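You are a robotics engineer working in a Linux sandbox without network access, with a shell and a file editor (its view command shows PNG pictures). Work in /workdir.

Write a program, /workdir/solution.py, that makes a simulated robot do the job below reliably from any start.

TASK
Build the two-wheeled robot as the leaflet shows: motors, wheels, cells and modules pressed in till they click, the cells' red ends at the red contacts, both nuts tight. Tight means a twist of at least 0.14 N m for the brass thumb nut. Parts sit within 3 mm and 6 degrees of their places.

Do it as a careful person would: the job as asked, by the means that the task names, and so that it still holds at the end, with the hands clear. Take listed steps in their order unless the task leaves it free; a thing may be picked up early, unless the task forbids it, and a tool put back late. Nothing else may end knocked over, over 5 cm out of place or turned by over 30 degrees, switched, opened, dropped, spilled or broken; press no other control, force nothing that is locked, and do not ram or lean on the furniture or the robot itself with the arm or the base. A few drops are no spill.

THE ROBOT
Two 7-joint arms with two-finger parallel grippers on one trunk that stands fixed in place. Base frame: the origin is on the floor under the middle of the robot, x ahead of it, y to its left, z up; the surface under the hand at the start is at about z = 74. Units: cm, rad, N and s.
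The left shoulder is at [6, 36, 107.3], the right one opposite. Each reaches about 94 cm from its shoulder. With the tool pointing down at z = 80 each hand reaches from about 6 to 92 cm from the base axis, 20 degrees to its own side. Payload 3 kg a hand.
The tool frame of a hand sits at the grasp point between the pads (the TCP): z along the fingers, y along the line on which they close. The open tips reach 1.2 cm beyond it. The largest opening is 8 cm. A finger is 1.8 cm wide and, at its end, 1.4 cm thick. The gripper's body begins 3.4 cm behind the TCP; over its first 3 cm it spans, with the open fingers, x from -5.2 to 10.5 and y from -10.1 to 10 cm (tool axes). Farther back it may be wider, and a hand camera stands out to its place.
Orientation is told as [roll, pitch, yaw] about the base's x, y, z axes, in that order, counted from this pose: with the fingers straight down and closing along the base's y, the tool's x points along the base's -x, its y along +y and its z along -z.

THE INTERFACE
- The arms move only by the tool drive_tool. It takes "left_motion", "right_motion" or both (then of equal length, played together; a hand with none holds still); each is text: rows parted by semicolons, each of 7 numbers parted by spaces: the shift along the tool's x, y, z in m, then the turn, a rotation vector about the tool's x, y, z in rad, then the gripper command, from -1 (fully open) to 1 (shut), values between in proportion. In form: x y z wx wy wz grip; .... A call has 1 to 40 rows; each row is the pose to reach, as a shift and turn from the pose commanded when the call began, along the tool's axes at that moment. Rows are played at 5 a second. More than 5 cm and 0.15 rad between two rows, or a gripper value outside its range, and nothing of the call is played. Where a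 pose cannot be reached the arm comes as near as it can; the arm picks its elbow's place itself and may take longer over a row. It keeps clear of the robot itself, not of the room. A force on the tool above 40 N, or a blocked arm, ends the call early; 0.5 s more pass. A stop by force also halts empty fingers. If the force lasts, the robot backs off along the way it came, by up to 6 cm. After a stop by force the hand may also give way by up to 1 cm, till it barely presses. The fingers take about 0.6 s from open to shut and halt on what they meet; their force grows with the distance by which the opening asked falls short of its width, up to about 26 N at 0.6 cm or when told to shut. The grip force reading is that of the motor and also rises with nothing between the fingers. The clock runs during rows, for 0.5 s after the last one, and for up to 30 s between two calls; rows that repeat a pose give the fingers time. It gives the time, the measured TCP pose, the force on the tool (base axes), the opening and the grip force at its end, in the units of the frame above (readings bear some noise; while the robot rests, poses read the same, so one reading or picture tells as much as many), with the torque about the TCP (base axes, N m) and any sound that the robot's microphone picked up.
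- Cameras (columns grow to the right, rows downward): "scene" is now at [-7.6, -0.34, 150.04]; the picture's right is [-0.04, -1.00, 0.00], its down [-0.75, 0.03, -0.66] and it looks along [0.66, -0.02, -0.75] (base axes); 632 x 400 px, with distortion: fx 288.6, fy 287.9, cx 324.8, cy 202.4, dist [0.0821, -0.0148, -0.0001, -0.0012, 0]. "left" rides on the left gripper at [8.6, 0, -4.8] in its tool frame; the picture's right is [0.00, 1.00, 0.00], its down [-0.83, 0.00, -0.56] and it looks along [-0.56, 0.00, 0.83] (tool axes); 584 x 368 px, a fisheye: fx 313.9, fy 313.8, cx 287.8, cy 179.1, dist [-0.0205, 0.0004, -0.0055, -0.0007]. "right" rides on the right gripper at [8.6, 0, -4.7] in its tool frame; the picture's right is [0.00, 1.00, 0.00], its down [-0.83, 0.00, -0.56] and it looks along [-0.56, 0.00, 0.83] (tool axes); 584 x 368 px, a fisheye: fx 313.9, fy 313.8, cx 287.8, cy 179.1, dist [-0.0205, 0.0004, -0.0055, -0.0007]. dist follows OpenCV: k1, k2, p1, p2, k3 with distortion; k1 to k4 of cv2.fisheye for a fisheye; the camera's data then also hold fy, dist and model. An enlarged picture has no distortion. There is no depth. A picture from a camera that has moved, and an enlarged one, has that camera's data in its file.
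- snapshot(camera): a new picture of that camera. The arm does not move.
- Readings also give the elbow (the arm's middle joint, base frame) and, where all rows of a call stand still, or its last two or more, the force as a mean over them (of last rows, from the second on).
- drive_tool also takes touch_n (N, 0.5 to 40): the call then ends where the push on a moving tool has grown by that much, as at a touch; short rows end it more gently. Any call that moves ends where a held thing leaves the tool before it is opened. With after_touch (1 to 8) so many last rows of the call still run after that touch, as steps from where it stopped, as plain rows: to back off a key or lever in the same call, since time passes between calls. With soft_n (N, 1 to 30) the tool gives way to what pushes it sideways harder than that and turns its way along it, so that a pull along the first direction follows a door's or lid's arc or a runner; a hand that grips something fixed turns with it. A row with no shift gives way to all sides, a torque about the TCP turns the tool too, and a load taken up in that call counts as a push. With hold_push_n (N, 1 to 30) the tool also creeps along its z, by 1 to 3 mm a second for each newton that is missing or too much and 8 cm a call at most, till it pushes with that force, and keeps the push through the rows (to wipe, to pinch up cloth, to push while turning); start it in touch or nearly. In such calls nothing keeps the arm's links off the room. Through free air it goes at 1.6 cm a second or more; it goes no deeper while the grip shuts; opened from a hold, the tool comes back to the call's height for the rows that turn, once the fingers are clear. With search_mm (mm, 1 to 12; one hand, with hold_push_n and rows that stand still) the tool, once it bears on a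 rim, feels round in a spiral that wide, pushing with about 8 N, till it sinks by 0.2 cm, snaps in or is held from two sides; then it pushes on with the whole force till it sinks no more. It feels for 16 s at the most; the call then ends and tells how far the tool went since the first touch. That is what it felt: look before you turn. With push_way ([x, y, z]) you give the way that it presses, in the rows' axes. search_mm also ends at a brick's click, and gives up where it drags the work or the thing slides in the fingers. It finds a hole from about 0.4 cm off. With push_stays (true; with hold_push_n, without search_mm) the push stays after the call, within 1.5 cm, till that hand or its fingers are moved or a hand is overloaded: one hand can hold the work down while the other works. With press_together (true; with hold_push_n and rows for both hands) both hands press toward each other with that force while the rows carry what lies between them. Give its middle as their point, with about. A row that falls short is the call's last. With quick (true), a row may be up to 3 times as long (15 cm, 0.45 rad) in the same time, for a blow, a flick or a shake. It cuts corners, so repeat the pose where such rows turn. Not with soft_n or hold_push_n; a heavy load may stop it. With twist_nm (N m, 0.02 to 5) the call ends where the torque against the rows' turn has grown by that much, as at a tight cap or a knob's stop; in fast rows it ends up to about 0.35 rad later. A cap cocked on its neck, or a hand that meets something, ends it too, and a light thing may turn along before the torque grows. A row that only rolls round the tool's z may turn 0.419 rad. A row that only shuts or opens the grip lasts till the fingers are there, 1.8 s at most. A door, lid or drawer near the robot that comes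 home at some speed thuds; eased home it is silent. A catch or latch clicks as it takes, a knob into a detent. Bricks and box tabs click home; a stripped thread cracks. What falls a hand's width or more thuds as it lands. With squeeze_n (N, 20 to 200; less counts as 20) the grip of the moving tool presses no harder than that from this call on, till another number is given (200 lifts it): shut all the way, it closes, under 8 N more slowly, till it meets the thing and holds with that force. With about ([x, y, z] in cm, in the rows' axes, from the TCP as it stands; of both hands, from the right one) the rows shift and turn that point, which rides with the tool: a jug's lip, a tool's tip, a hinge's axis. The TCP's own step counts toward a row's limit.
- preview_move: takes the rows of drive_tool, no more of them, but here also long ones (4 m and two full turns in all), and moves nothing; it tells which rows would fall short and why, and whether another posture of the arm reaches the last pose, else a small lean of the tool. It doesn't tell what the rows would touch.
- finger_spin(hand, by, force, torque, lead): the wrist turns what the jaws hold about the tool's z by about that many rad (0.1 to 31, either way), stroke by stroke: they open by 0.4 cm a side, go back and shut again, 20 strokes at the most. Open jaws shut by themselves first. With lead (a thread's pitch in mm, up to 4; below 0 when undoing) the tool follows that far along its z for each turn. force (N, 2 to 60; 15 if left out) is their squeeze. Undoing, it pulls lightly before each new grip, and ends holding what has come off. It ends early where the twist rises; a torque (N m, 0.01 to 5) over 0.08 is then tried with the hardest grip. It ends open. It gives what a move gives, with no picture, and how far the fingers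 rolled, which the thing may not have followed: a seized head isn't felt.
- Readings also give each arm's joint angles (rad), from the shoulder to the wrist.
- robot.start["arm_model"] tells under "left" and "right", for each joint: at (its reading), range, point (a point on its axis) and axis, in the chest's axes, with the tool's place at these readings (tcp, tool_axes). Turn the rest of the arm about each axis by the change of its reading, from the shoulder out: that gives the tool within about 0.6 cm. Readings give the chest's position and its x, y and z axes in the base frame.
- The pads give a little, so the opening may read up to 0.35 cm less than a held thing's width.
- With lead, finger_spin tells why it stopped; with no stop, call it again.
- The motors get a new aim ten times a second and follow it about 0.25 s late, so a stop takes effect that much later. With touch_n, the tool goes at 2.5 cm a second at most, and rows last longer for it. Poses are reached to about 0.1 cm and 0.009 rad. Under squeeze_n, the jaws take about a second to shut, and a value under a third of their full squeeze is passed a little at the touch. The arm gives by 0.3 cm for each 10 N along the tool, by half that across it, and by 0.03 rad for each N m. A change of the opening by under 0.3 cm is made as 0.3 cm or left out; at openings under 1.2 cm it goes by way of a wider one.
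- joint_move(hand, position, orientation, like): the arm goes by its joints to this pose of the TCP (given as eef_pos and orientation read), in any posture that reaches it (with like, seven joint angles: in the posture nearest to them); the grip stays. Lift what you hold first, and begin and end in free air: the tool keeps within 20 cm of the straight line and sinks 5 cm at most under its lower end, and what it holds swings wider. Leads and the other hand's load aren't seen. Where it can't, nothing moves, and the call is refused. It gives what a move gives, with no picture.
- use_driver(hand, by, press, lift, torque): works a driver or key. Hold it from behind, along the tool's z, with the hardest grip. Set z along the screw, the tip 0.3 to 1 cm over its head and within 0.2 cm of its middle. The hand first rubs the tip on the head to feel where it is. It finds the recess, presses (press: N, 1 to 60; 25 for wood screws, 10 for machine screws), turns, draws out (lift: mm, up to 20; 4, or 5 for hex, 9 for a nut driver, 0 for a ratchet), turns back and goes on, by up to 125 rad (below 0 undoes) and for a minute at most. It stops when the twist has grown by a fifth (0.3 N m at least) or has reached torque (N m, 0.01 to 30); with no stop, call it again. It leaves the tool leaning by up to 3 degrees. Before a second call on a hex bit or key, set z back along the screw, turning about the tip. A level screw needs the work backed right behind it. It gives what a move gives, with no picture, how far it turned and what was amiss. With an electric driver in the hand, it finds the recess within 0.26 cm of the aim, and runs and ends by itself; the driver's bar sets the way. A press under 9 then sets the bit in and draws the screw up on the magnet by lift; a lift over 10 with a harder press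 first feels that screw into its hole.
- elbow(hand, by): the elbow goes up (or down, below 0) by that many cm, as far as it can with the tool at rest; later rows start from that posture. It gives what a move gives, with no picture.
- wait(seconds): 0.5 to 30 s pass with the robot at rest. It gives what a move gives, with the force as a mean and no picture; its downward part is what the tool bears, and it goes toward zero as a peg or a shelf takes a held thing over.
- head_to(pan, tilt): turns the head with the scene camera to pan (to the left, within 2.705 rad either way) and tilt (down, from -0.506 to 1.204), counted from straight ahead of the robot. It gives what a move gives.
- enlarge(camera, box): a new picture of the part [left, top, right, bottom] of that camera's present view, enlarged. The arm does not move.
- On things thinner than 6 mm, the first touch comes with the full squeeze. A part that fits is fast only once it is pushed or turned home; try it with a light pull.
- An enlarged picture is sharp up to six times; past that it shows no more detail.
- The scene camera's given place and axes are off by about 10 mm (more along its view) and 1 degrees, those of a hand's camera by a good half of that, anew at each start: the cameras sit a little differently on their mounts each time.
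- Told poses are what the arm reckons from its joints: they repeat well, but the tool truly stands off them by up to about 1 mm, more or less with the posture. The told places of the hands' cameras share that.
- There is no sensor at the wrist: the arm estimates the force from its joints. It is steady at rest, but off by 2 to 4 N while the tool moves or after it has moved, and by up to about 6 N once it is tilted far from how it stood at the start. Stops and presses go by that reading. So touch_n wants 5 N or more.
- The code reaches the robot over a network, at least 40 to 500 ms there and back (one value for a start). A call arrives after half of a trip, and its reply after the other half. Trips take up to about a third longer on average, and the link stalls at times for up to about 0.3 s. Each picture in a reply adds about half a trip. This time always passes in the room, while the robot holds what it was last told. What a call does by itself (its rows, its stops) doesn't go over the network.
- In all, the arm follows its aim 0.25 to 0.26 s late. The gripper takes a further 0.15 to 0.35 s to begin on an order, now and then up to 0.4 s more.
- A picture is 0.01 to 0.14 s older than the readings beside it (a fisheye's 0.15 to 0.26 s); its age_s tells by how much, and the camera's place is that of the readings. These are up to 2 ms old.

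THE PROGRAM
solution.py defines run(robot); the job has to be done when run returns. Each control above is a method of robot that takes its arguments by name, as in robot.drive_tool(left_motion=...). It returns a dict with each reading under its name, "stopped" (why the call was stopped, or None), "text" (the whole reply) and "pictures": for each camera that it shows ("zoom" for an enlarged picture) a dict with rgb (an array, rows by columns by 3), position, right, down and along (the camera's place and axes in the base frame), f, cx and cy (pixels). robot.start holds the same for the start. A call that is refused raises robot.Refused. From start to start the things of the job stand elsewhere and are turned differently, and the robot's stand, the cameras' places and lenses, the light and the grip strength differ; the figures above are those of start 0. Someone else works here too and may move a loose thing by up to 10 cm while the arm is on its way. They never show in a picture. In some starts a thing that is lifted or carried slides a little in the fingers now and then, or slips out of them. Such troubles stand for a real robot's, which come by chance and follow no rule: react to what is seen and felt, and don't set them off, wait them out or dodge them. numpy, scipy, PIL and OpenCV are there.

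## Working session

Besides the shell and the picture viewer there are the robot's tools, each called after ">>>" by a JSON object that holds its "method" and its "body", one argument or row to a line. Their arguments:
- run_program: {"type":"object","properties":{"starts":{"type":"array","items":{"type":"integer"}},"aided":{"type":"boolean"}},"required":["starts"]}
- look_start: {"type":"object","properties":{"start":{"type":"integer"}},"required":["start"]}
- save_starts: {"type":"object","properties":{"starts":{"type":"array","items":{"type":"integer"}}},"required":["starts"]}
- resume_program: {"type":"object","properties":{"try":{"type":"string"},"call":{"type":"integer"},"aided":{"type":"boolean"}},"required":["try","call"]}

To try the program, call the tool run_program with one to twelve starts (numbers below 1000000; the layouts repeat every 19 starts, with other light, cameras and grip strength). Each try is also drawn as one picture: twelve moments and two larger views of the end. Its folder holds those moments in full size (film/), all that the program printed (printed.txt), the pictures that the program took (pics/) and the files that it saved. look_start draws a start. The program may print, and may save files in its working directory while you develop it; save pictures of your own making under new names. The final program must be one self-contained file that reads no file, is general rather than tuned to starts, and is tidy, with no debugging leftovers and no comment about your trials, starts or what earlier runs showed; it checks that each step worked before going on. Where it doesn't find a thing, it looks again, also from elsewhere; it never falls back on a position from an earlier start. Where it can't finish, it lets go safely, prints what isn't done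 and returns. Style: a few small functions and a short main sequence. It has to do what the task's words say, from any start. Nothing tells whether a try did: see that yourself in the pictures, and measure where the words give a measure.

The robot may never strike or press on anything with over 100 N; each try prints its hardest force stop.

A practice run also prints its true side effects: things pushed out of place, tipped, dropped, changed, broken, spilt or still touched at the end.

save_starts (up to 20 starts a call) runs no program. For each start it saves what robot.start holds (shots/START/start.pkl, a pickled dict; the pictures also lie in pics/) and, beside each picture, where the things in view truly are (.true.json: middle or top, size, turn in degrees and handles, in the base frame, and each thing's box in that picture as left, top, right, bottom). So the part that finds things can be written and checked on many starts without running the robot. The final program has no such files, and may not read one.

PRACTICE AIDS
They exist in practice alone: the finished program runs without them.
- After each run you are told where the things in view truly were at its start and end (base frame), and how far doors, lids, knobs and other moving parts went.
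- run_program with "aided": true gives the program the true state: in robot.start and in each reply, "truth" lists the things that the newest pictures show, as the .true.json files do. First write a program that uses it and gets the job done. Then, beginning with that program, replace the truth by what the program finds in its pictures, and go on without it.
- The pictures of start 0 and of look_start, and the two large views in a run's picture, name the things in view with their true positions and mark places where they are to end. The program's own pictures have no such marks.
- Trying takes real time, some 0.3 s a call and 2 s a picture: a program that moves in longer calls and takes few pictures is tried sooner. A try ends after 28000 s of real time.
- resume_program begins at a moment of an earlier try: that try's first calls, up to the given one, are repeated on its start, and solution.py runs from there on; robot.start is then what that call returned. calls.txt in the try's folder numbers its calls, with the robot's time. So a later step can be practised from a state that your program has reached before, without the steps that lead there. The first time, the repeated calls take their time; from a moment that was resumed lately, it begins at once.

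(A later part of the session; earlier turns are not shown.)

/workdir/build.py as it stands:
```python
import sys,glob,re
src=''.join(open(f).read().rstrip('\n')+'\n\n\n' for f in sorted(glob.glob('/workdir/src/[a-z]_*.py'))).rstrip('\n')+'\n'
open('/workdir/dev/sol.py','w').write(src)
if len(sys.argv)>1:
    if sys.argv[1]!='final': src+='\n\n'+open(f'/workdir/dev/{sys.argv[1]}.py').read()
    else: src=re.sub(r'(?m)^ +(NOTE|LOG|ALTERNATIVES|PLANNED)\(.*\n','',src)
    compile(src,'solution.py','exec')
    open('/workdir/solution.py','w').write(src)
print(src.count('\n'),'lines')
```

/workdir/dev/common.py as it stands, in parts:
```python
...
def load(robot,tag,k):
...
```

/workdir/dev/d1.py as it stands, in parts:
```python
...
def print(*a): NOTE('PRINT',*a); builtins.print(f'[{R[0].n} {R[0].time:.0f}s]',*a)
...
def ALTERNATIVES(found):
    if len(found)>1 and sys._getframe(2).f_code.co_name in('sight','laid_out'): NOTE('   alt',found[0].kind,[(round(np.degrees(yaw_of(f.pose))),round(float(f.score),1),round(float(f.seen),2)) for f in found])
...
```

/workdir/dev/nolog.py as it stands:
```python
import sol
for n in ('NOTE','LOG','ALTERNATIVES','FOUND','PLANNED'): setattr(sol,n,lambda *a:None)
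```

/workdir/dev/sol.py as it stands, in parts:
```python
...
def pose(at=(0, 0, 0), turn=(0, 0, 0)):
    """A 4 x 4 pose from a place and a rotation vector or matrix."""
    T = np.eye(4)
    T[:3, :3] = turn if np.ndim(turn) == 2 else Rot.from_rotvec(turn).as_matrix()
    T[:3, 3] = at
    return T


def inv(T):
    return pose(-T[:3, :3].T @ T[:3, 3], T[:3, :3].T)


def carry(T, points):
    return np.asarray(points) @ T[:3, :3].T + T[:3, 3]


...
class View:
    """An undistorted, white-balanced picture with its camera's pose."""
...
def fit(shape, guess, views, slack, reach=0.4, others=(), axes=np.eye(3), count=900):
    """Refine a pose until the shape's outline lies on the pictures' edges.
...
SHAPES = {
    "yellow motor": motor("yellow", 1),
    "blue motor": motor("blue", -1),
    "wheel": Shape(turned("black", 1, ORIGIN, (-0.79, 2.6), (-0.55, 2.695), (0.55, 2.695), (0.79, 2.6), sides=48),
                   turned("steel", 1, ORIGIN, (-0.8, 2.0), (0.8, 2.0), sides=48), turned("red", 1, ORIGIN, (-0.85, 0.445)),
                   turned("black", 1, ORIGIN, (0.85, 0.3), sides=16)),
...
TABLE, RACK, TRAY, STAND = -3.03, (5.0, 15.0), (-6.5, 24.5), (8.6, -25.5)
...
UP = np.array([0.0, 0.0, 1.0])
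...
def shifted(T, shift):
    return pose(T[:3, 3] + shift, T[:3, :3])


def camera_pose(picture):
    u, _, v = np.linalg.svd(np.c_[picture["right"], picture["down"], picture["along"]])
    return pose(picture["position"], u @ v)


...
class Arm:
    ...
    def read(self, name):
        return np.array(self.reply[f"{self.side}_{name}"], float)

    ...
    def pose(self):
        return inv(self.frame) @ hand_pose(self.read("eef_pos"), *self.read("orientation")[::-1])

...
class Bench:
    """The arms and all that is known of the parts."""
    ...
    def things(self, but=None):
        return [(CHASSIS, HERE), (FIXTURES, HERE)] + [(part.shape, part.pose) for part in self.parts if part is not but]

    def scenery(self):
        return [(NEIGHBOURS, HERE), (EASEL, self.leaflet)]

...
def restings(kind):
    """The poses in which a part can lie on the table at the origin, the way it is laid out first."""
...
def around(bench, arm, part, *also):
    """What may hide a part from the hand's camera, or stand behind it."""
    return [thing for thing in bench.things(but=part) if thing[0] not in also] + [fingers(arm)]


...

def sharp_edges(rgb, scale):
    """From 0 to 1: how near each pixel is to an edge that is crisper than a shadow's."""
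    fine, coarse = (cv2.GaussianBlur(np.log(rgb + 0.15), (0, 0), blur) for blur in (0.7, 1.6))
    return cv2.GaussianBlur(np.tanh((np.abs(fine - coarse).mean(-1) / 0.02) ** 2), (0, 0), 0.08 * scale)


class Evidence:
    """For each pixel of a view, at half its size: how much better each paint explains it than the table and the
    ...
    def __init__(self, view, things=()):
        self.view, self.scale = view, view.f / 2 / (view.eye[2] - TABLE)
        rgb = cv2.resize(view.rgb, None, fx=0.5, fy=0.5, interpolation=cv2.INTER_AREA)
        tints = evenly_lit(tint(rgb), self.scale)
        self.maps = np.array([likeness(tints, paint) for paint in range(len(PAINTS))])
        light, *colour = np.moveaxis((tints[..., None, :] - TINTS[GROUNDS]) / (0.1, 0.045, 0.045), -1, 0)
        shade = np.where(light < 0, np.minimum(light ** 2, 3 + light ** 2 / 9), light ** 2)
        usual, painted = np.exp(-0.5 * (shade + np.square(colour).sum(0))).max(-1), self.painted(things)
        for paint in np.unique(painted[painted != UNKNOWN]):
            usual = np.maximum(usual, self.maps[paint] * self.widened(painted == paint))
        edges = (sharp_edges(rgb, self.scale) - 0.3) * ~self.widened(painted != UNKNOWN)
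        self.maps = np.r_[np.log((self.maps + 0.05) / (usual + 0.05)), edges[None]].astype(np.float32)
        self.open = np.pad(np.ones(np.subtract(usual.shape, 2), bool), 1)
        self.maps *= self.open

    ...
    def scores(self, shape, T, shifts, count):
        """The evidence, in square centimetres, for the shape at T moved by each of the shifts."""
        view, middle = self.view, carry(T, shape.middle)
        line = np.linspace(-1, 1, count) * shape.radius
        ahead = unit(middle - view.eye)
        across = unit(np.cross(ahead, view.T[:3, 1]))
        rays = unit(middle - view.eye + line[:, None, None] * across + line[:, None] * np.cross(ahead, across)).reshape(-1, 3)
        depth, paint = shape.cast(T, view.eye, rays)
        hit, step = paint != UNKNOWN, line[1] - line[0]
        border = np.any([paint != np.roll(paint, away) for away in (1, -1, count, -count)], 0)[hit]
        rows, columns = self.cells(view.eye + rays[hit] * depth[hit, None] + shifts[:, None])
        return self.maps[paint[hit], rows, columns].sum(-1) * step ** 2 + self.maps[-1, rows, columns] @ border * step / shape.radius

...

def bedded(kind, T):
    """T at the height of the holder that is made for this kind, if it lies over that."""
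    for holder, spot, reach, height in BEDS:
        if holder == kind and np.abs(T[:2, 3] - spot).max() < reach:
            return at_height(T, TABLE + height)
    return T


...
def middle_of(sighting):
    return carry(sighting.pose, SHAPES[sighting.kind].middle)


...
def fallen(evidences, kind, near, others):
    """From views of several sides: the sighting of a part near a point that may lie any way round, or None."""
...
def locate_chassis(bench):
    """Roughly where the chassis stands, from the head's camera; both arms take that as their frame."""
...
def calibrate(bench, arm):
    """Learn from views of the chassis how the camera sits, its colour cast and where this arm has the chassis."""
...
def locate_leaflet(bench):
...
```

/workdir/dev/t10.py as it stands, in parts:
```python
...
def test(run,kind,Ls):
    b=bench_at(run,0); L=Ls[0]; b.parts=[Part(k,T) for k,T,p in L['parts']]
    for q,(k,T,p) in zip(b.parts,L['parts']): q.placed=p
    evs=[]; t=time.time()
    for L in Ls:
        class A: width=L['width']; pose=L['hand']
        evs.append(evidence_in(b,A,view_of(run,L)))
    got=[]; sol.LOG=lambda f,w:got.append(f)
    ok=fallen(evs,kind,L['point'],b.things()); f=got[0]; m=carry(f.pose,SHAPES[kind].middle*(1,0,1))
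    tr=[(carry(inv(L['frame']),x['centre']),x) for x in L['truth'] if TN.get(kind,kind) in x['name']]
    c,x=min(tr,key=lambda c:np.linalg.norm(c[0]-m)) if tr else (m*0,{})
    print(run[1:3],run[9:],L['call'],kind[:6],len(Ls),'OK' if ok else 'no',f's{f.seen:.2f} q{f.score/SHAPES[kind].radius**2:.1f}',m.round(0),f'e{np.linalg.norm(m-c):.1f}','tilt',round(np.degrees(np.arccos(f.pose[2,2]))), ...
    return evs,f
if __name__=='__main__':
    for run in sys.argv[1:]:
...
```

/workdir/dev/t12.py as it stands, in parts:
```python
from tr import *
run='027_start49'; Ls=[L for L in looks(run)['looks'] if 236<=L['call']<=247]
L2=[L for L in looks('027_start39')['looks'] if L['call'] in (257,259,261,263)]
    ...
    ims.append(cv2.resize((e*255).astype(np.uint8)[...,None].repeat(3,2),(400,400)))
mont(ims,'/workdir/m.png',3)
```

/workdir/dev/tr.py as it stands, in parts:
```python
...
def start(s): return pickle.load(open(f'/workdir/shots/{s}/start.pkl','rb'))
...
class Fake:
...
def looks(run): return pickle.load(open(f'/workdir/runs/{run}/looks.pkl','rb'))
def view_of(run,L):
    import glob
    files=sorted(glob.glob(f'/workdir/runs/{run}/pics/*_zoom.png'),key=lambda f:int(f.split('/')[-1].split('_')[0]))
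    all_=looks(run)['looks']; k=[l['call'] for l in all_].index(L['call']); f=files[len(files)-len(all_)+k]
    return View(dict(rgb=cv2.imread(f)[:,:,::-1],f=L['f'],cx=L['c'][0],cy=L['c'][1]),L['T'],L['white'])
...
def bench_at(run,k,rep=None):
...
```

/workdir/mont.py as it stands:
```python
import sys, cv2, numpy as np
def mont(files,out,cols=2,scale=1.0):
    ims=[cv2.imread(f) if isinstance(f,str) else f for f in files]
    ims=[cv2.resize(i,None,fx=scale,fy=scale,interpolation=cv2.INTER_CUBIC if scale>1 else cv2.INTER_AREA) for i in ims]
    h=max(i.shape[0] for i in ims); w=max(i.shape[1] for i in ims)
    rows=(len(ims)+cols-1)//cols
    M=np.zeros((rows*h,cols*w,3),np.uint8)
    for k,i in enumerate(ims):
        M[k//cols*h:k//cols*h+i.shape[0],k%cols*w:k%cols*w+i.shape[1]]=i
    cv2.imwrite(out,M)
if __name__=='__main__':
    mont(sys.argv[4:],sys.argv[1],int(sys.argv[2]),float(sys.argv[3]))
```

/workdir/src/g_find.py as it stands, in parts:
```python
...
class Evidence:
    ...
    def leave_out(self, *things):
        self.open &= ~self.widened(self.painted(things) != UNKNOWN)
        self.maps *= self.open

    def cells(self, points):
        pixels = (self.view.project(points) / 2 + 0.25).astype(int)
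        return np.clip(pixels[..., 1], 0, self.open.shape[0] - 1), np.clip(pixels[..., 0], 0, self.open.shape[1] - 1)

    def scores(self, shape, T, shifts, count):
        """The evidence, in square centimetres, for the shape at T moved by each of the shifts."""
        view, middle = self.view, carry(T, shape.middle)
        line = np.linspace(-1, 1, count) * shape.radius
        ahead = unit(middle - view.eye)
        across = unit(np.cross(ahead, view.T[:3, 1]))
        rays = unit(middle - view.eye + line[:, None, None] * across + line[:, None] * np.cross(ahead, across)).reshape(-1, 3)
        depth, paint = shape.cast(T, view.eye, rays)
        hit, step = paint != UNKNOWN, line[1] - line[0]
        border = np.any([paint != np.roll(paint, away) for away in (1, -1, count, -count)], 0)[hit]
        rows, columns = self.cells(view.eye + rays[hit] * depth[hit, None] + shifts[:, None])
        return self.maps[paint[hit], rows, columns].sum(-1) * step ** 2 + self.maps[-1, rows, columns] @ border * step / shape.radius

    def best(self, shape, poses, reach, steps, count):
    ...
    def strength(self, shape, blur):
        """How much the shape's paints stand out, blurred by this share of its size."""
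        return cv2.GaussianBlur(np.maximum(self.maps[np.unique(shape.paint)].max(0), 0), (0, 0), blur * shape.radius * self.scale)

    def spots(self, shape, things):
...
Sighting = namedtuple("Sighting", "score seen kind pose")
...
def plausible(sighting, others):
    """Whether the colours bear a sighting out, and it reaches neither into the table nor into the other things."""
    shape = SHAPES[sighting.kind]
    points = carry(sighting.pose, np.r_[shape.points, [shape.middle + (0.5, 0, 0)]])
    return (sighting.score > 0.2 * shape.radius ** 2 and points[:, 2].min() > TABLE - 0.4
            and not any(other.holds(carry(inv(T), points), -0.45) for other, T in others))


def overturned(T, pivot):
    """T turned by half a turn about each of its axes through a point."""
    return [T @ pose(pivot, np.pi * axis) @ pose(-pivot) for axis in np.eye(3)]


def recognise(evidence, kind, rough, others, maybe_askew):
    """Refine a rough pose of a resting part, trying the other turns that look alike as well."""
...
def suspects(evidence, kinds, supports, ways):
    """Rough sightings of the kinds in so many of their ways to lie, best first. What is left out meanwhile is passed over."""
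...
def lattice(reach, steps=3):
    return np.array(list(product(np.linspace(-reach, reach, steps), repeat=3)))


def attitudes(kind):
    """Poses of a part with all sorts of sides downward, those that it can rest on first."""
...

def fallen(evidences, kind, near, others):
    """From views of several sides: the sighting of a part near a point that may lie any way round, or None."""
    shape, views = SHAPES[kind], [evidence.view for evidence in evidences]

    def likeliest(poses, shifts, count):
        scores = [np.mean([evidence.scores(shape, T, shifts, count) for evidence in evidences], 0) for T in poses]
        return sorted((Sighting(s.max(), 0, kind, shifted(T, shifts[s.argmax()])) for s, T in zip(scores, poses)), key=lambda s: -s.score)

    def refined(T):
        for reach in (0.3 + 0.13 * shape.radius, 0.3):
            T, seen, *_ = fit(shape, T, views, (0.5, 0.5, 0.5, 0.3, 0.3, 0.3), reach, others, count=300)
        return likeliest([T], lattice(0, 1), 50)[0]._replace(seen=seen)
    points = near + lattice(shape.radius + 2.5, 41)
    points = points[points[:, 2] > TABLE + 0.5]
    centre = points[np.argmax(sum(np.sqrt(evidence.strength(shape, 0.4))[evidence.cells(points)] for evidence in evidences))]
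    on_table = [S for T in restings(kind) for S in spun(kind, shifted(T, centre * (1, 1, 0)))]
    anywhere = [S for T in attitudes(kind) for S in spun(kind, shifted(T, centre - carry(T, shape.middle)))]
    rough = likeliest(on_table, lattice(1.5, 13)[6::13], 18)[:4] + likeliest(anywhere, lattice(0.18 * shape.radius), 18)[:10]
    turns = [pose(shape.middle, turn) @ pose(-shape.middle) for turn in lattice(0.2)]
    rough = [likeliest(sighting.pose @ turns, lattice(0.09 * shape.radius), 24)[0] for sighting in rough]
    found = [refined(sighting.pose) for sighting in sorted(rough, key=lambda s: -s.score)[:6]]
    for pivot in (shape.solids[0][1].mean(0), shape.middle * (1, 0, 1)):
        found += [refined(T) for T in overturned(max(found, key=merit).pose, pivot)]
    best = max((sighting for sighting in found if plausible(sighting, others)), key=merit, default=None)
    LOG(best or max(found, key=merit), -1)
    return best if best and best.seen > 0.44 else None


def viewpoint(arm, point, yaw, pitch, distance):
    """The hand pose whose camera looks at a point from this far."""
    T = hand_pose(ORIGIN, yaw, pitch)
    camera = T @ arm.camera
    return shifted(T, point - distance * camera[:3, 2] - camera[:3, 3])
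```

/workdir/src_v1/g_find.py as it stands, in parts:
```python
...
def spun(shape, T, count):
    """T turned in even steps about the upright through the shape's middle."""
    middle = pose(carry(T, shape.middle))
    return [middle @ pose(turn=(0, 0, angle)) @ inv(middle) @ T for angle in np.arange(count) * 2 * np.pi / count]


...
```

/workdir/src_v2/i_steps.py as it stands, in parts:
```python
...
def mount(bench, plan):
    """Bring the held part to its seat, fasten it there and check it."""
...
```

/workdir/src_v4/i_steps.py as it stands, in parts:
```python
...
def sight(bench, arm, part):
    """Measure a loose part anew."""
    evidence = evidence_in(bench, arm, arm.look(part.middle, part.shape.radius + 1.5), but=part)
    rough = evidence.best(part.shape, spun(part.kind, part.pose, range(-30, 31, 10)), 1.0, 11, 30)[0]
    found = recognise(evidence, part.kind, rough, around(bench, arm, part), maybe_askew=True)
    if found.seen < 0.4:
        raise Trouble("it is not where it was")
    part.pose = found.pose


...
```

```bash
cd /workdir && ls runs/028_start62 | head; head -5 runs/028_start62/calls.txt | cut -c1-200; grep -niE "force|stopp" runs/028_start62/calls.txt | grep -vi "as was asked" | cut -c1-260 | head; ls runs/028_start62/pics | wc -l; ls runs/028_start62/pics | sed -n '1,6p'; du -sh runs; df -h /workdir | tail -1
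```

```text
calls.txt
film
film.png
pics
printed.txt
solution.py
1 2.9 s drive_tool
2 5.4 s drive_tool
3 6.8 s head_to
4 7.1 s enlarge
5 11.7 s drive_tool
2358
000_left.json
000_left.png
000_right.json
000_right.png
000_scene.json
000_scene.png
4.2G	runs
/dev/vda        252G  5.7G   76G   7% /
```

View /workdir/runs/028_start62/film.png

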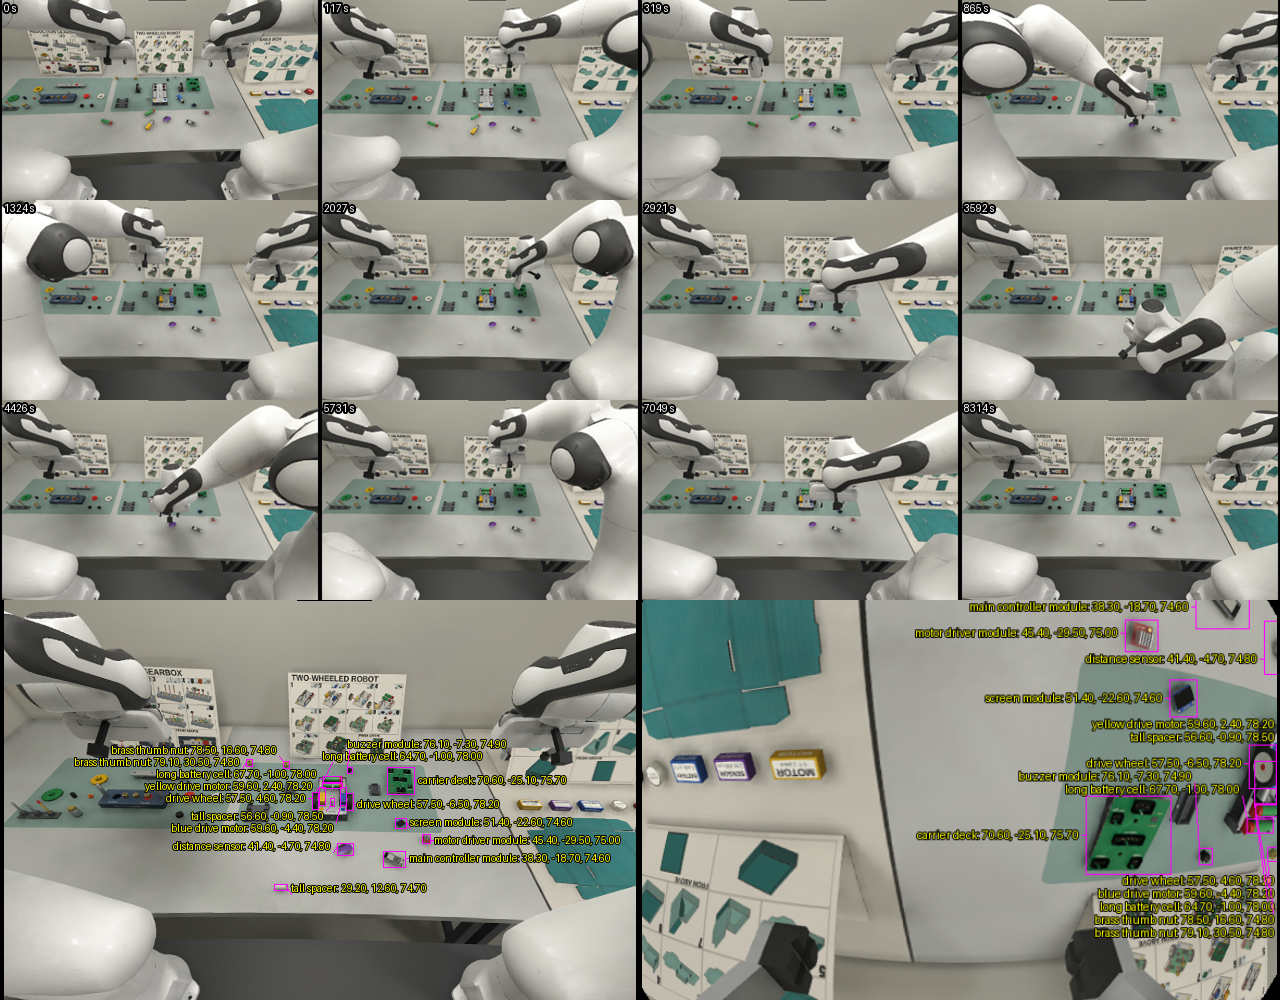

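```bash
cd /workdir/dev && cat > t15.py <<'E'
from tr import *
import glob
def pics(run):
    for f in sorted(glob.glob(f'/workdir/runs/{run}/pics/*_zoom.png'),key=lambda f:int(f.split('/')[-1].split('_')[0])):
        j=json.load(open(f[:-4]+'.json')); yield int(f.split('/')[-1].split('_')[0]),f,j
if __name__=='__main__':
    ims=[]
    for run,P,lo in (('028_start62',(29.2,12.6,74.7),280),('028_start65',(46.3,0,74.7),240)):
        k=0; out=[]
        for n,f,j in pics(run):
            if n<lo: continue
            T=camera_pose(j); c=carry(inv(T),P); 
            if c[2]<1: continue
            im=cv2.imread(f); p=j['f']*c[:2]/c[2]+(j['cx'],j['cy'])
            if (p>5).all() and p[0]<im.shape[1]-5 and p[1]<im.shape[0]-5:
                out.append((n,round(c[2])))
                if k<6: 
                    k+=1; cv2.circle(im,tuple(p.astype(int)),int(3*j['f']/c[2]),(0,0,255),1); cv2.putText(im,f'{n} d{c[2]:.0f}',(5,30),0,1,(0,255,255),2); ims.append(cv2.resize(im,(330,330)))
        print(run,out[:30])
    mont(ims,'/workdir/m.png',4)
E
python t15.py
```

```text
028_start62 [(354, 32), (363, 20), (366, 20), (369, 20), (372, 29), (374, 27), (391, 29), (402, 29), (404, 24), (503, 29), (541, 29), (543, 20), (545, 20), (547, 20), (559, 36), (593, 29), (595, 24), (602, 24), (606, 24), (670, 29), (707, 28), (709, 20), (711, 20), (713, 20), (725, 36), (765, 29), (816, 29), (866, 29), (868, 20), (870, 20)]
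028_start65 [(303, 11), (309, 33), (311, 20), (314, 20), (316, 20), (318, 33), (328, 33), (330, 36), (340, 33), (342, 28), (444, 33), (448, 33), (469, 31), (471, 20), (473, 20), (475, 20), (477, 21), (479, 21), (482, 21), (484, 30), (493, 28), (495, 33), (499, 33), (501, 36), (623, 33), (627, 33), (648, 32), (650, 20), (652, 20), (654, 20)]
```

View /workdir/m.png

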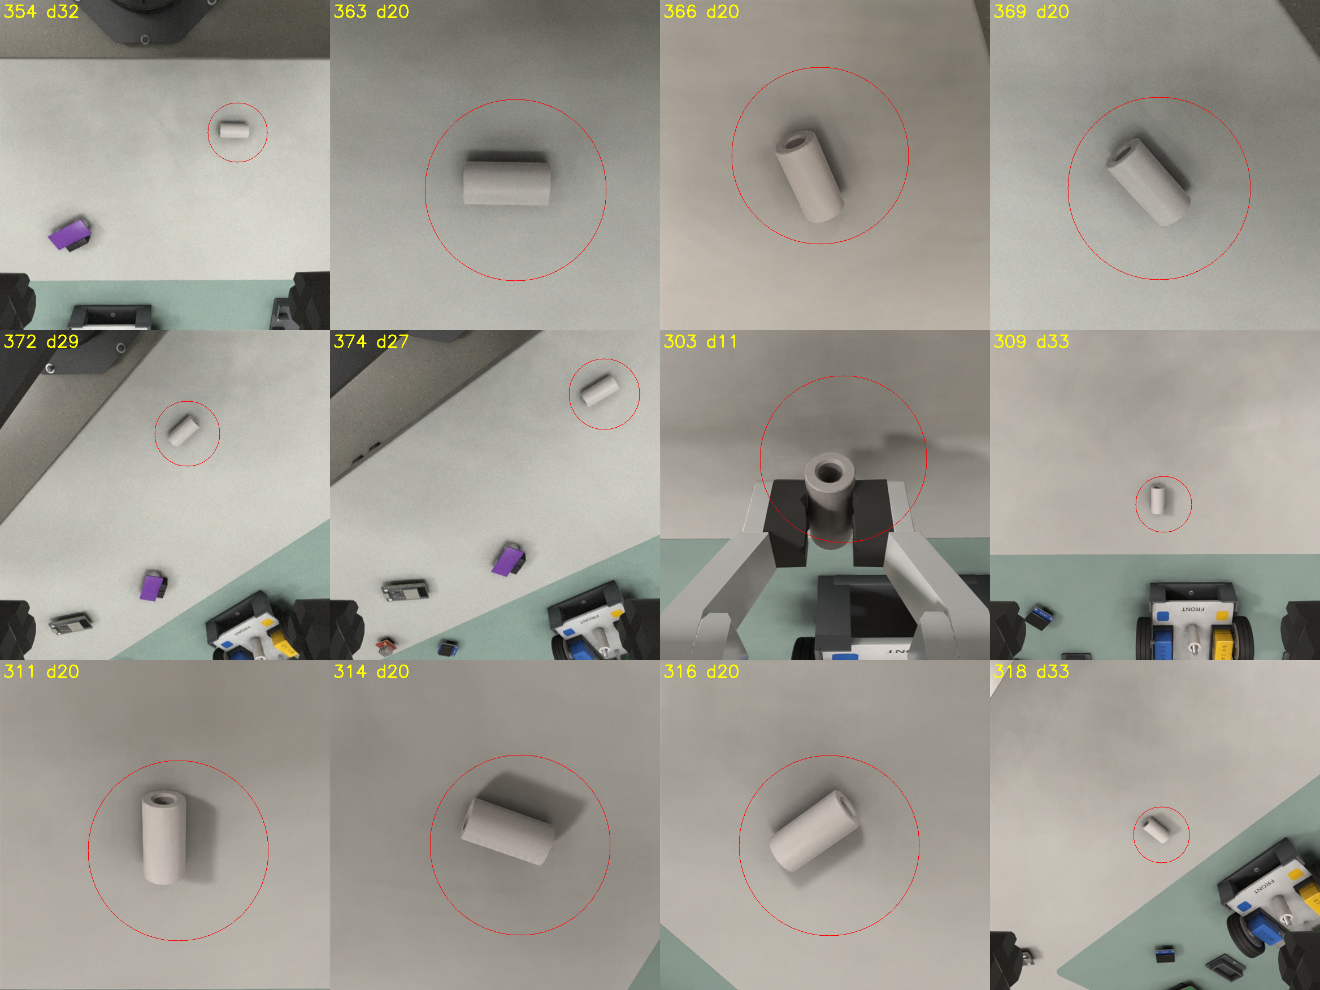

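```bash
cd /workdir/dev && cat ../runs/028_start62/pics/363_zoom.json | tr -d ' \n' | cut -c1-500; echo; cat > replay.py <<'E'
# rebuild frames, mounts and whites of a run without logs from its pictures
from tr import *
import sol,glob,os
def pics(run):
    for f in sorted(glob.glob(f'/workdir/runs/{run}/pics/*_zoom.png'),key=lambda f:int(f.split('/')[-1].split('_')[0])):
        yield int(f.split('/')[-1].split('_')[0]),f
def picture(f): j=json.load(open(f[:-4]+'.json')); j['rgb']=cv2.imread(f)[:,:,::-1]; return j
def calibrated(run):
    b=Bench(Fake(start(int(run.split('start')[-1])%19))); cache=f'/workdir/runs/{run}/cal.pkl'
    if not os.path.exists(cache):
        P=pics(run)
        b.robot.head_to=lambda **k:None; b.robot.enlarge=lambda **k:dict(pictures=dict(zoom=picture(next(P)[1])))
        keep=sol.look_from
        def look_from(bench,arms,*a): p=picture(next(P)[1]); arm=arms[0]; return View(p,inv(arm.frame)@camera_pose(p)@arm.mount,arm.white)
        sol.look_from=look_from; locate_chassis(b)
        for arm in reversed(b.arms): calibrate(b,arm)
        locate_leaflet(b); sol.look_from=keep
        pickle.dump(([(a.frame,a.mount,a.white) for a in b.arms],b.leaflet),open(cache,'wb'))
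    A,b.leaflet=pickle.load(open(cache,'rb'))
    for a,d in zip(b.arms,A): a.frame,a.mount,a.white=d
    return b
def view_at(b,run,n,side=None):
    p=picture(f'/workdir/runs/{run}/pics/{n:03d}_zoom.png'); side=side or p.get('camera') or p.get('of')
    arm=b.arms[side=='right']; return View(p,inv(arm.frame)@camera_pose(p)@arm.mount,arm.white)
if __name__=='__main__':
    for run in sys.argv[1:]:
        b=calibrated(run); print([(a.frame[:3,3],a.mount[:3,3],a.white) for a in b.arms])
E
python replay.py 028_start62 028_start65
```

```text
{"position":[19.02,12.47,92.33],"right":[0.0016,1.0,-0.0049],"down":[0.8796,0.0009,0.4756],"along":[0.4756,-0.0051,-0.8796],"f":1095.7,"cx":316.0,"cy":305.7,"age_s":0.18}

[(array([61.418, -0.986, 77.119]), array([ 0.295,  0.271, -0.21 ]), array([158.096, 161.427, 151.176])), (array([61.345, -0.97 , 77.116]), array([ 0.515, -0.66 ,  0.381]), array([172.081, 163.255, 152.666]))]
[(array([66.377,  4.012, 77.159]), array([0.315, 0.37 , 0.101]), array([126.464, 125.013, 115.175])), (array([66.497,  4.063, 77.082]), array([ 0.477, -0.045,  1.582]), array([127.254, 123.785, 116.638]))]
```

```bash
cd /workdir/dev && cat > t16.py <<'E'
from replay import *
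CASES=[('028_start62',(363,366,369),'lrl',(29.2,12.6,74.7),-1),('028_start62',(543,545,547),None,(29.2,12.6,74.7),-1),('028_start62',(709,711,713),None,(29.2,12.6,74.7),-1),
('028_start65',(311,314,316),None,(46.3,0,74.7),-90),('028_start65',(471,473,475),None,(46.3,0,74.7),-90),('028_start65',(650,652,654),None,(46.3,0,74.7),-90)]
def side_of(b,run,n):
    p=picture(f'/workdir/runs/{run}/pics/{n:03d}_zoom.png'); m=np.median(p['rgb'].reshape(-1,3),0); m=m/m.sum()
    return ('left','right')[int(np.argmin([np.linalg.norm(m-a.white/a.white.sum()) for a in b.arms]))]
def case(run,ns,sides,P,yaw):
    b=calibrated(run); sides=[side_of(b,run,n) for n in ns]
    views=[view_at(b,run,n,s) for n,s in zip(ns,sides)]; c=carry(inv(b.arms[0].frame),P); c[2]=TABLE+0.7
    T=pose(c,(0,0,np.radians(yaw+90)))@pose(turn=(0,np.pi/2,0))@pose((0,0,-1.4))
    return b,views,c,T,''.join(s[0] for s in sides)
if __name__=='__main__':
  for C in CASES:
    b,views,c,T,sides=case(*C); sh=SHAPES['spacer']; evs=[Evidence(v,b.things()) for v in views]
    f=fit(sh,T,views,(0.5,0.5,0.5,0.3,0.3,0.3),0.5,count=300); f=fit(sh,f.pose,views,(0.5,0.5,0.5,0.3,0.3,0.3),0.3,count=300)
    q=np.mean([e.scores(sh,f.pose,np.zeros((1,3)),50) for e in evs])/sh.radius**2
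    got=[]; sol.LOG=lambda f,w:got.append(f); ok=fallen(evs,'spacer',c+(0.3,-0.3,0.2),b.things()); g=got[0]
    print(C[0][4:],C[1][0],sides,f'true: seen {f.seen:.2f} q {q:.2f}',(carry(f.pose,sh.middle)-c).round(1),'| fallen',bool(ok),f'seen {g.seen:.2f} q {g.score/sh.radius**2:.2f}',(middle_of(g)-c).round(1),g.pose[:3,2].round(1))
E
python t16.py
```

```text
start62 363 lrl true: seen 0.51 q 1.02 [ 0.1  0.  -0.1] | fallen False seen 0.24 q 1.63 [-0.3 -0.  -1.2] [-0.4  0.9 -0.1]
start62 543 lll true: seen 0.51 q 1.16 [ 0.   0.1 -0.1] | fallen False seen 0.25 q 1.42 [-0.5 -0.2 -1. ] [-0.3  0.9 -0.1]
start62 709 lll true: seen 0.57 q 1.14 [ 0.   0.1 -0. ] | fallen False seen 0.25 q 1.39 [-0.7 -0.2 -1.1] [-0.1 -1.   0.1]
start65 311 rrr true: seen 0.48 q 1.33 [-0.3  0.1 -0.6] | fallen False seen 0.22 q 1.37 [ 0.   0.4 -1.1] [ 0.8  0.5 -0.1]
start65 471 rrr true: seen 0.61 q 1.61 [ 0.   0.1 -0.1] | fallen False seen 0.33 q 1.59 [ 0.4  1.1 -0.8] [ 1.  -0.   0.1]
start65 650 rrr true: seen 0.60 q 1.54 [ 0.   0.1 -0.1] | fallen False seen 0.24 q 1.33 [-0.2  0.5 -0.5] [0.7 0.7 0.2]
```

```bash
cd /workdir && python - <<'E'
s=open('src/g_find.py').read()
a=s.index('def fallen('); b=s.index('def viewpoint(')
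s=s[:a]+'''def fallen(evidences, kind, near, others):
    """From views of several sides: the sighting of a part near a point that may lie any way round, or None."""
    shape, views = SHAPES[kind], [evidence.view for evidence in evidences]

    def rated(T, shifts, count):
        T = shifted(T, UP * max(0, TABLE - carry(T, shape.points)[:, 2].min() - shifts[:, 2].min() - 0.15))
        scores = np.mean([evidence.scores(shape, T, shifts, count) for evidence in evidences], 0)
        return Sighting(scores.max(), 0, kind, shifted(T, shifts[scores.argmax()]))

    def likeliest(poses, shifts, count, most):
        return [found.pose for found in sorted((rated(T, shifts, count) for T in poses), key=lambda found: -found.score)[:most]]

    def refined(T):
        for reach in (0.3 + 0.13 * shape.radius, 0.3):
            T, seen, *_ = fit(shape, T, views, (0.5, 0.5, 0.5, 0.3, 0.3, 0.3), reach, others, count=300)
        return rated(T, lattice(0, 1), 50)._replace(seen=seen, pose=T)
    points = near + lattice(shape.radius + 2.5, 41)
    points = points[points[:, 2] > TABLE + 0.5]
    centre = points[np.argmax(sum(np.sqrt(evidence.strength(shape, 0.4))[evidence.cells(points)] for evidence in evidences))]
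    on_table = [S for T in restings(kind) for S in spun(kind, shifted(T, centre * (1, 1, 0)))]
    anywhere = [S for T in attitudes(kind) for S in spun(kind, shifted(T, centre - carry(T, shape.middle)))]
    turns, near_by = [pose(shape.middle, turn) @ pose(-shape.middle) for turn in lattice(0.2)], lattice(0.09 * shape.radius)
    tipped = [likeliest(T @ turns, near_by, 24, 1)[0] for T in likeliest(anywhere, 2 * near_by, 18, 12)]
    found = [refined(T) for T in likeliest(on_table, lattice(1.6, 17)[8::17], 18, 4) + likeliest(tipped, near_by / 2, 24, 5)]
    for pivot in (shape.solids[0][1].mean(0), shape.middle * (1, 0, 1)):
        found += [refined(T) for T in overturned(max(found, key=merit).pose, pivot)]
    best = max((sighting for sighting in found if plausible(sighting, others)), key=merit, default=None)
    ALTERNATIVES(found)
    LOG(best or max(found, key=merit), -1)
    return best if best and best.seen > 0.44 else None


'''+s[b:]
open('src/g_find.py','w').write(s)
E
python build.py; cd dev; cat >> t16.py <<'E'
    print('     ',[(round(f.seen,2),round(f.score/sh.radius**2,1),round(np.linalg.norm(middle_of(f)-c),1)) for f in ALT[0][:9]])
E
sed -i 's/^CASES=/ALT=[0]; sol.ALTERNATIVES=lambda f:ALT.__setitem__(0,f)\nCASES=/' t16.py; python t16.py | sed 's/np.float[0-9]*//g'
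```

```text
1769 lines
start62 363 lrl true: seen 0.51 q 1.02 [ 0.1  0.  -0.1] | fallen False seen 0.25 q 1.31 [-0.4 -0.1 -0.9] [ 0.3 -0.9  0.1]
      [((0.24), (1.0), (1.3)), ((0.24), (1.3), (1.1)), ((0.23), (1.4), (1.0)), ((0.24), (1.4), (0.9)), ((0.23), (1.1), (1.2)), ((0.24), (1.0), (1.3)), ((0.25), (1.3), (1.0)), ((0.25), (1.3), (1.0)), ((0.24), (1.0), (1.3))]
start62 543 lll true: seen 0.51 q 1.16 [ 0.   0.1 -0.1] | fallen False seen 0.25 q 1.36 [-0.6  0.1 -1.1] [ 0. -1.  0.]
      [((0.23), (1.3), (1.0)), ((0.23), (1.3), (1.0)), ((0.24), (1.4), (1.1)), ((0.24), (1.3), (1.1)), ((0.23), (1.3), (1.0)), ((0.23), (1.3), (1.0)), ((0.24), (1.4), (1.1)), ((0.24), (1.4), (1.1)), ((0.23), (1.4), (1.1))]
start62 709 lll true: seen 0.57 q 1.14 [ 0.   0.1 -0. ] | fallen False seen 0.24 q 1.29 [-0.9  0.  -0.6] [ 0.1  1.  -0.2]
      [((0.23), (1.3), (1.0)), ((0.22), (1.3), (1.0)), ((0.24), (1.3), (1.1)), ((0.24), (1.3), (1.0)), ((0.23), (1.3), (1.0)), ((0.23), (1.3), (1.0)), ((0.23), (1.3), (1.1)), ((0.22), (1.3), (1.0)), ((0.22), (1.3), (1.1))]
start65 311 rrr true: seen 0.48 q 1.33 [-0.3  0.1 -0.6] | fallen False seen 0.21 q 1.16 [-0.3  0.6 -0.1] [-0.9 -0.4 -0. ]
      [((0.19), (0.6), (0.8)), ((0.2), (0.7), (1.0)), ((0.49), (1.0), (0.7)), ((0.47), (1.0), (0.7)), ((0.22), (0.9), (0.8)), ((0.21), (1.2), (0.7)), ((0.21), (0.7), (1.2)), ((0.5), (1.0), (0.7)), ((0.48), (1.0), (0.7))]
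start65 471 rrr true: seen 0.61 q 1.61 [ 0.   0.1 -0.1] | fallen False seen 0.33 q 1.20 [ 0.4  1.1 -0.8] [-1.   0.  -0.1]
      [((0.24), (1.2), (0.7)), ((0.24), (1.2), (0.7)), ((0.32), (1.2), (1.4)), ((0.34), (1.1), (1.4)), ((0.24), (1.2), (0.7)), ((0.24), (1.3), (0.7)), ((0.24), (1.2), (0.7)), ((0.24), (1.2), (0.7)), ((0.24), (1.2), (0.7))]
start65 650 rrr true: seen 0.60 q 1.54 [ 0.   0.1 -0.1] | fallen False seen 0.25 q 1.13 [-0.   0.4 -0.5] [-0.8 -0.6 -0.3]
      [((0.23), (1.1), (0.7)), ((0.24), (1.1), (0.7)), ((0.24), (1.1), (0.6)), ((0.25), (1.1), (0.6)), ((0.24), (1.1), (0.7)), ((0.24), (1.1), (0.7)), ((0.23), (1.1), (0.7)), ((0.23), (1.1), (0.7)), ((0.24), (1.1), (0.7))]
```

```bash
cd /workdir/dev && cat > t17.py <<'E'
from t16 import *
import re
src=open('sol.py').read(); a=src.index('def sharp_edges'); b_=src.index('def bedded'); code=src[a:b_]
data=[case(*C) for C in CASES[:3]+CASES[4:]]
L=[l for l in looks('027_start49')['looks'] if l['call'] in(243,245,247)]
data.append((bench_at('027_start49',0),[view_of('027_start49',l) for l in L],np.array((-19.16,10.39,-1.65)),pose((-19.16,10.39,TABLE)),''))
sh=SHAPES['spacer']
for c,k,w in ((3,9,1),(1,16,1),(1,16,2),(0.5,25,1),(0.5,25,2),(0.5,25,3),(0,25,2)):
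    ns=dict(vars(sol)); exec(code.replace('3 + light ** 2 / 9',f'{c} + light ** 2 / {k}').replace('border * step / shape.radius',f'border * step * {w} / shape.radius'),ns)
    out=[]
    for b,views,ctr,T,_ in data:
        evs=[ns['Evidence'](v) for v in views]; shifts=lattice(1.6,17)[8::17]; R=[]
        for Rz in restings('spacer'):
            for S in spun('spacer',shifted(Rz,ctr*(1,1,0)+(0.07,-0.08,0)),range(0,180,15)):
                s=np.mean([e.scores(sh,S,shifts,18) for e in evs],0)/sh.radius**2
                good=(np.linalg.norm(shifts,axis=1)<0.35)&(abs(S[:3,2]@T[:3,2])>0.96); bad=(np.linalg.norm(shifts,axis=1)>0.55)|(abs(S[:3,2]@T[:3,2])<0.85)
                R.append((s[good].max(initial=-9),s[bad].max(initial=-9)))
        R=np.max(R,0); out.append(f'{R[0]:.2f}/{R[1]:.2f}')
    print(c,k,w,' '.join(out),flush=True)
E
python t17.py
```

```text
3 9 1 1.03/1.47 0.99/1.35 0.99/1.35 1.22/1.37 1.20/1.27 1.31/1.12
1 16 1 0.56/0.68 0.60/0.60 0.59/0.60 0.91/0.71 0.90/0.67 0.88/0.43
1 16 2 0.78/0.72 0.79/0.62 0.79/0.59 1.22/0.71 1.22/0.70 1.26/0.31
0.5 25 1 0.37/0.34 0.41/0.31 0.40/0.29 0.78/0.45 0.78/0.44 0.68/0.14
0.5 25 2 0.57/0.39 0.61/0.36 0.61/0.32 1.08/0.51 1.10/0.49 1.05/0.03
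0.5 25 3 0.80/0.43 0.81/0.41 0.82/0.34 1.40/0.57 1.41/0.54 1.43/0.07
0 25 2 0.44/0.16 0.48/0.18 0.48/0.14 0.96/0.37 0.99/0.36 0.90/-0.16
```

```bash
cd /workdir && python - <<'E'
def sub(path,old,new):
    s=open(path).read(); assert s.count(old)==1,(path,old,s.count(old)); open(path,'w').write(s.replace(old,new))
G='src/g_find.py'
sub(G,'3 + light ** 2 / 9','0.5 + light ** 2 / 25')
sub(G,'''        return self.maps[paint[hit], rows, columns].sum(-1) * step ** 2 + self.maps[-1, rows, columns] @ border * step / shape.radius
''','''        return self.maps[paint[hit], rows, columns].sum(-1) * step ** 2 + self.maps[-1, rows, columns] @ border * 3 * step / shape.radius
''')
sub(G,'''        """How much the shape's paints stand out, blurred by this share of its size."""
        return cv2.GaussianBlur(np.maximum(self.maps[np.unique(shape.paint)].max(0), 0), (0, 0), blur * shape.radius * self.scale)
''','''        """How much edges and the shape's paints stand out, blurred by this share of its size."""
        both = self.maps[np.unique(shape.paint)].max(0).clip(0) + self.maps[-1].clip(0) * 2 / shape.radius
        return cv2.GaussianBlur(both, (0, 0), blur * shape.radius * self.scale)
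''')
sub('src/i_steps.py','''    found = recognise(evidence, part.kind, rough, around(bench, arm, part), maybe_askew=True)
''','''    found = max((recognise(evidence, part.kind, T, around(bench, arm, part), maybe_askew=True) for T in (rough, part.pose)), key=merit)
''')
sub('dev/t13.py','f=got[0];','f=max(got,key=merit);')
E
python build.py; cd dev; sed -i '$d' t16.py; cat > t18.py <<'E'
from t16 import *
import glob
for run in sorted(glob.glob('/workdir/runs/028_*'))[::2]:
    run=run.split('/')[-1]; N=[]; sol.NOTE=lambda *a:N.append(a)
    try: os.remove(f'/workdir/runs/{run}/cal.pkl')
    except OSError: pass
    calibrated(run); print(run,round(N[0][3]),[(n[1],n[4]) for n in N if n[0]=='mount'],round(N[-1][3],2),flush=True)
for run,ns,P in (('028_start62',(354,372,374,391,404,503,559),(29.2,12.6,74.7)),('028_start65',(309,318,328,330,340,342,444),(46.3,0,74.7))):
    b=calibrated(run); c=carry(inv(b.arms[0].frame),P); out=[]
    for n in ns:
        e=Evidence(view_at(b,run,n,side_of(b,run,n)),b.things()); e.leave_out(*b.scenery())
        out.append([(round(np.linalg.norm(middle_of(s)-c)),round(float(s.score)/2.9,1)) for s in suspects(e,['spacer'],b.things(),None)][:5])
    print(run,*out,sep='\n  ')
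E
R=$(cd ../runs; ls -d 027_*); ( (python t16.py; python t18.py; python t13.py sight $R) > /tmp/a.txt 2>&1 &  (python t13.py stock $R; python t10.py 027_start49 027_start39 026_start11 026_start13) > /tmp/b.txt 2>&1; wait); cat /tmp/a.txt /tmp/b.txt | sed 's/np.float[0-9]*//g'
```

```text
1770 lines
start62 363 lrl true: seen 0.51 q 1.29 [ 0.1  0.  -0.1] | fallen True seen 0.51 q 1.07 [ 0.1  0.  -0.1] [-0.   1.   0.2]
start62 543 lll true: seen 0.51 q 1.80 [ 0.   0.1 -0.1] | fallen True seen 0.53 q 1.78 [ 0.   0.1 -0.1] [0. 1. 0.]
start62 709 lll true: seen 0.57 q 1.81 [ 0.   0.1 -0. ] | fallen True seen 0.58 q 1.82 [ 0.   0.1 -0. ] [-0. -1. -0.]
start65 311 rrr true: seen 0.48 q 1.77 [-0.3  0.1 -0.6] | fallen False seen 0.51 q 1.12 [-0.3  0.1 -0.6] [ 1. -0.  0.]
start65 471 rrr true: seen 0.61 q 2.81 [ 0.   0.1 -0.1] | fallen True seen 0.62 q 2.80 [ 0.   0.1 -0.1] [ 1. -0. -0.]
start65 650 rrr true: seen 0.60 q 2.74 [ 0.   0.1 -0.1] | fallen True seen 0.60 q 2.75 [ 0.   0.1 -0.1] [-1.  0.  0.]
028_start59 151 [(5, (0.34)), (5, (0.4))] 0.64
028_start61 148 [(5, (0.38)), (5, (0.41))] 0.61
028_start63 157 [(5, (0.33)), (5, (0.29))] 0.64
Traceback (most recent call last):
  File "/workdir/dev/t18.py", line 7, in <module>
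    calibrated(run); print(run,round(N[0][3]),[(n[1],n[4]) for n in N if n[0]=='mount'],round(N[-1][3],2),flush=True)
    ~~~~~~~~~~^^^^^
  File "/workdir/dev/replay.py", line 17, in calibrated
    locate_leaflet(b); sol.look_from=keep
    ~~~~~~~~~~~~~~^^^
  File "/workdir/dev/sol.py", line 1367, in locate_leaflet
    raise Trouble("the leaflet was not found")
sol.Trouble: the leaflet was not found
027_start38 28s 228:spacer s0.66 q1.7 e0.1 | 249:spacer s0.75 q2.8 e0.1
027_start39 15s 221:spacer s0.60 q1.2 e0.0 | 245:spacer s0.70 q2.2 e0.1 | 247:spacer s0.69 q2.2 e0.1
027_start48 27s 114:blue m s0.09 q-2.6 e5.6 | 292:spacer s0.66 q1.8 e0.1 | 311:spacer s0.67 q2.0 e0.1
027_start49 12s 213:spacer s0.58 q1.6 e0.2 | 237:spacer s0.60 q1.5 e0.1
027_start50 26s 246:spacer s0.64 q1.5 e0.1 | 267:spacer s0.68 q2.6 e0.2
027_start51 23s 78:blue m s0.05 q-2.6 e6.4 | 262:spacer s0.65 q1.7 e0.2 | 284:spacer s0.64 q1.8 e0.2
027_start52 19s 235:spacer s0.50 q0.9 e0.1 | 258:spacer s0.57 q1.2 e0.1 | 277:deck s0.55 q3.8 e0.1
027_start53 18s 213:spacer s0.68 q1.5 e0.2 | 241:spacer s0.65 q1.9 e0.1
027_start54 18s 203:spacer s0.70 q2.1 e0.2 | 227:spacer s0.67 q2.0 e0.1
027_start55 22s 224:spacer s0.63 q1.4 e0.1 | 246:spacer s0.63 q1.6 e0.1
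027_start56 23s 224:spacer s0.67 q2.1 e0.1 | 247:spacer s0.69 q2.8 e0.1 | 507:sensor s0.04 q-3.9 e6.4
027_start38 22s spacer s0.76 q5.0 e0.2 | spacer s0.75 q5.1 e0.1 | missing {}
027_start39 18s spacer s0.70 q5.0 e0.1 | spacer s0.79 q4.4 e0.0 | missing {'driver': 1}
027_start48 21s spacer s0.80 q4.9 e0.1 | spacer s0.74 q4.9 e0.1 | buzzer s0.47 q4.5 e13.0 | missing {'wheel': 1}
027_start49 17s spacer s0.78 q4.7 e0.3 | spacer s0.77 q4.8 e0.2 | driver s0.55 q6.6 e0.3 | missing {}
027_start50 19s spacer s0.74 q5.2 e0.1 | buzzer s0.50 q4.2 e19.6 | spacer s0.80 q4.8 e0.1 | missing {'wheel': 1}
027_start51 21s spacer s0.68 q5.3 e0.3 | spacer s0.77 q5.0 e0.3 | buzzer s0.45 q4.6 e8.0 | missing {'wheel': 1}
027_start52 18s spacer s0.76 q4.2 e0.2 | spacer s0.77 q4.5 e0.3 | missing {}
027_start53 24s spacer s0.77 q5.1 e0.2 | spacer s0.78 q5.3 e0.2 | missing {}
027_start54 18s spacer s0.79 q5.2 e0.2 | spacer s0.79 q5.1 e0.0 | missing {}
027_start55 20s spacer s0.83 q4.9 e0.1 | spacer s0.73 q4.5 e0.2 | missing {}
027_start56 21s spacer s0.78 q5.3 e0.1 | spacer s0.76 q4.8 e0.1 | buzzer s0.48 q4.5 e6.9 | buzzer s0.45 q0.4 e5.7 | missing {'wheel': 1}
27 49 247 spacer 3 OK s0.72 q2.3 [-19.  10.  -2.] e0.1 tilt 0 0 12s
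27 49 261 spacer 3 no s0.00 q-0.4 [-4.  6.  0.] e5.5 tilt 79 0 7s
27 49 277 spacer 3 no s0.19 q1.4 [-40.   0.  -2.] e23.2 tilt 97 0 8s
27 49 283 spacer 3 no s0.11 q0.3 [-44.  -5.  -2.] e29.2 tilt 83 0 9s
27 49 295 spacer 3 no s0.12 q1.1 [-41.   9.   0.] e22.1 tilt 92 0 7s
27 49 315 spacer 3 no s0.05 q0.0 [-32. -23.  -2.] e35.4 tilt 73 0 7s
27 39 263 spacer 3 OK s0.59 q3.1 [ 7.  8. -2.] e0.1 tilt 89 90 10s
26 11 77 yellow 3 OK s0.54 q1.6 [-2.  1.  2.] e0.2 tilt 87 87 13s
26 11 139 yellow 2 OK s0.56 q1.7 [-2.  1.  2.] e0.1 tilt 87 87 8s
26 11 167 yellow 3 no s0.25 q1.1 [-2.  1.  2.] e0.3 tilt 86 87 14s
26 13 489 spacer 3 no s0.04 q0.0 [-19. -11.  -2.] e18.7 tilt 53 2 11s
26 13 495 spacer 3 no s0.28 q1.2 [ 19. -20.  -2.] e31.0 tilt 92 2 10s
26 13 570 spacer 3 no s0.19 q0.0 [-18. -12.  -3.] e18.3 tilt 104 2 9s
26 13 584 spacer 2 no s0.38 q0.7 [ 19. -13.  -2.] e27.3 tilt 87 2 7s
26 13 632 spacer 3 no s0.28 q0.0 [-17. -29.  -2.] e32.0 tilt 86 2 10s
26 13 660 spacer 3 no s0.00 q-0.8 [ 6.  3. -2.] e11.6 tilt 0 2 5s
```

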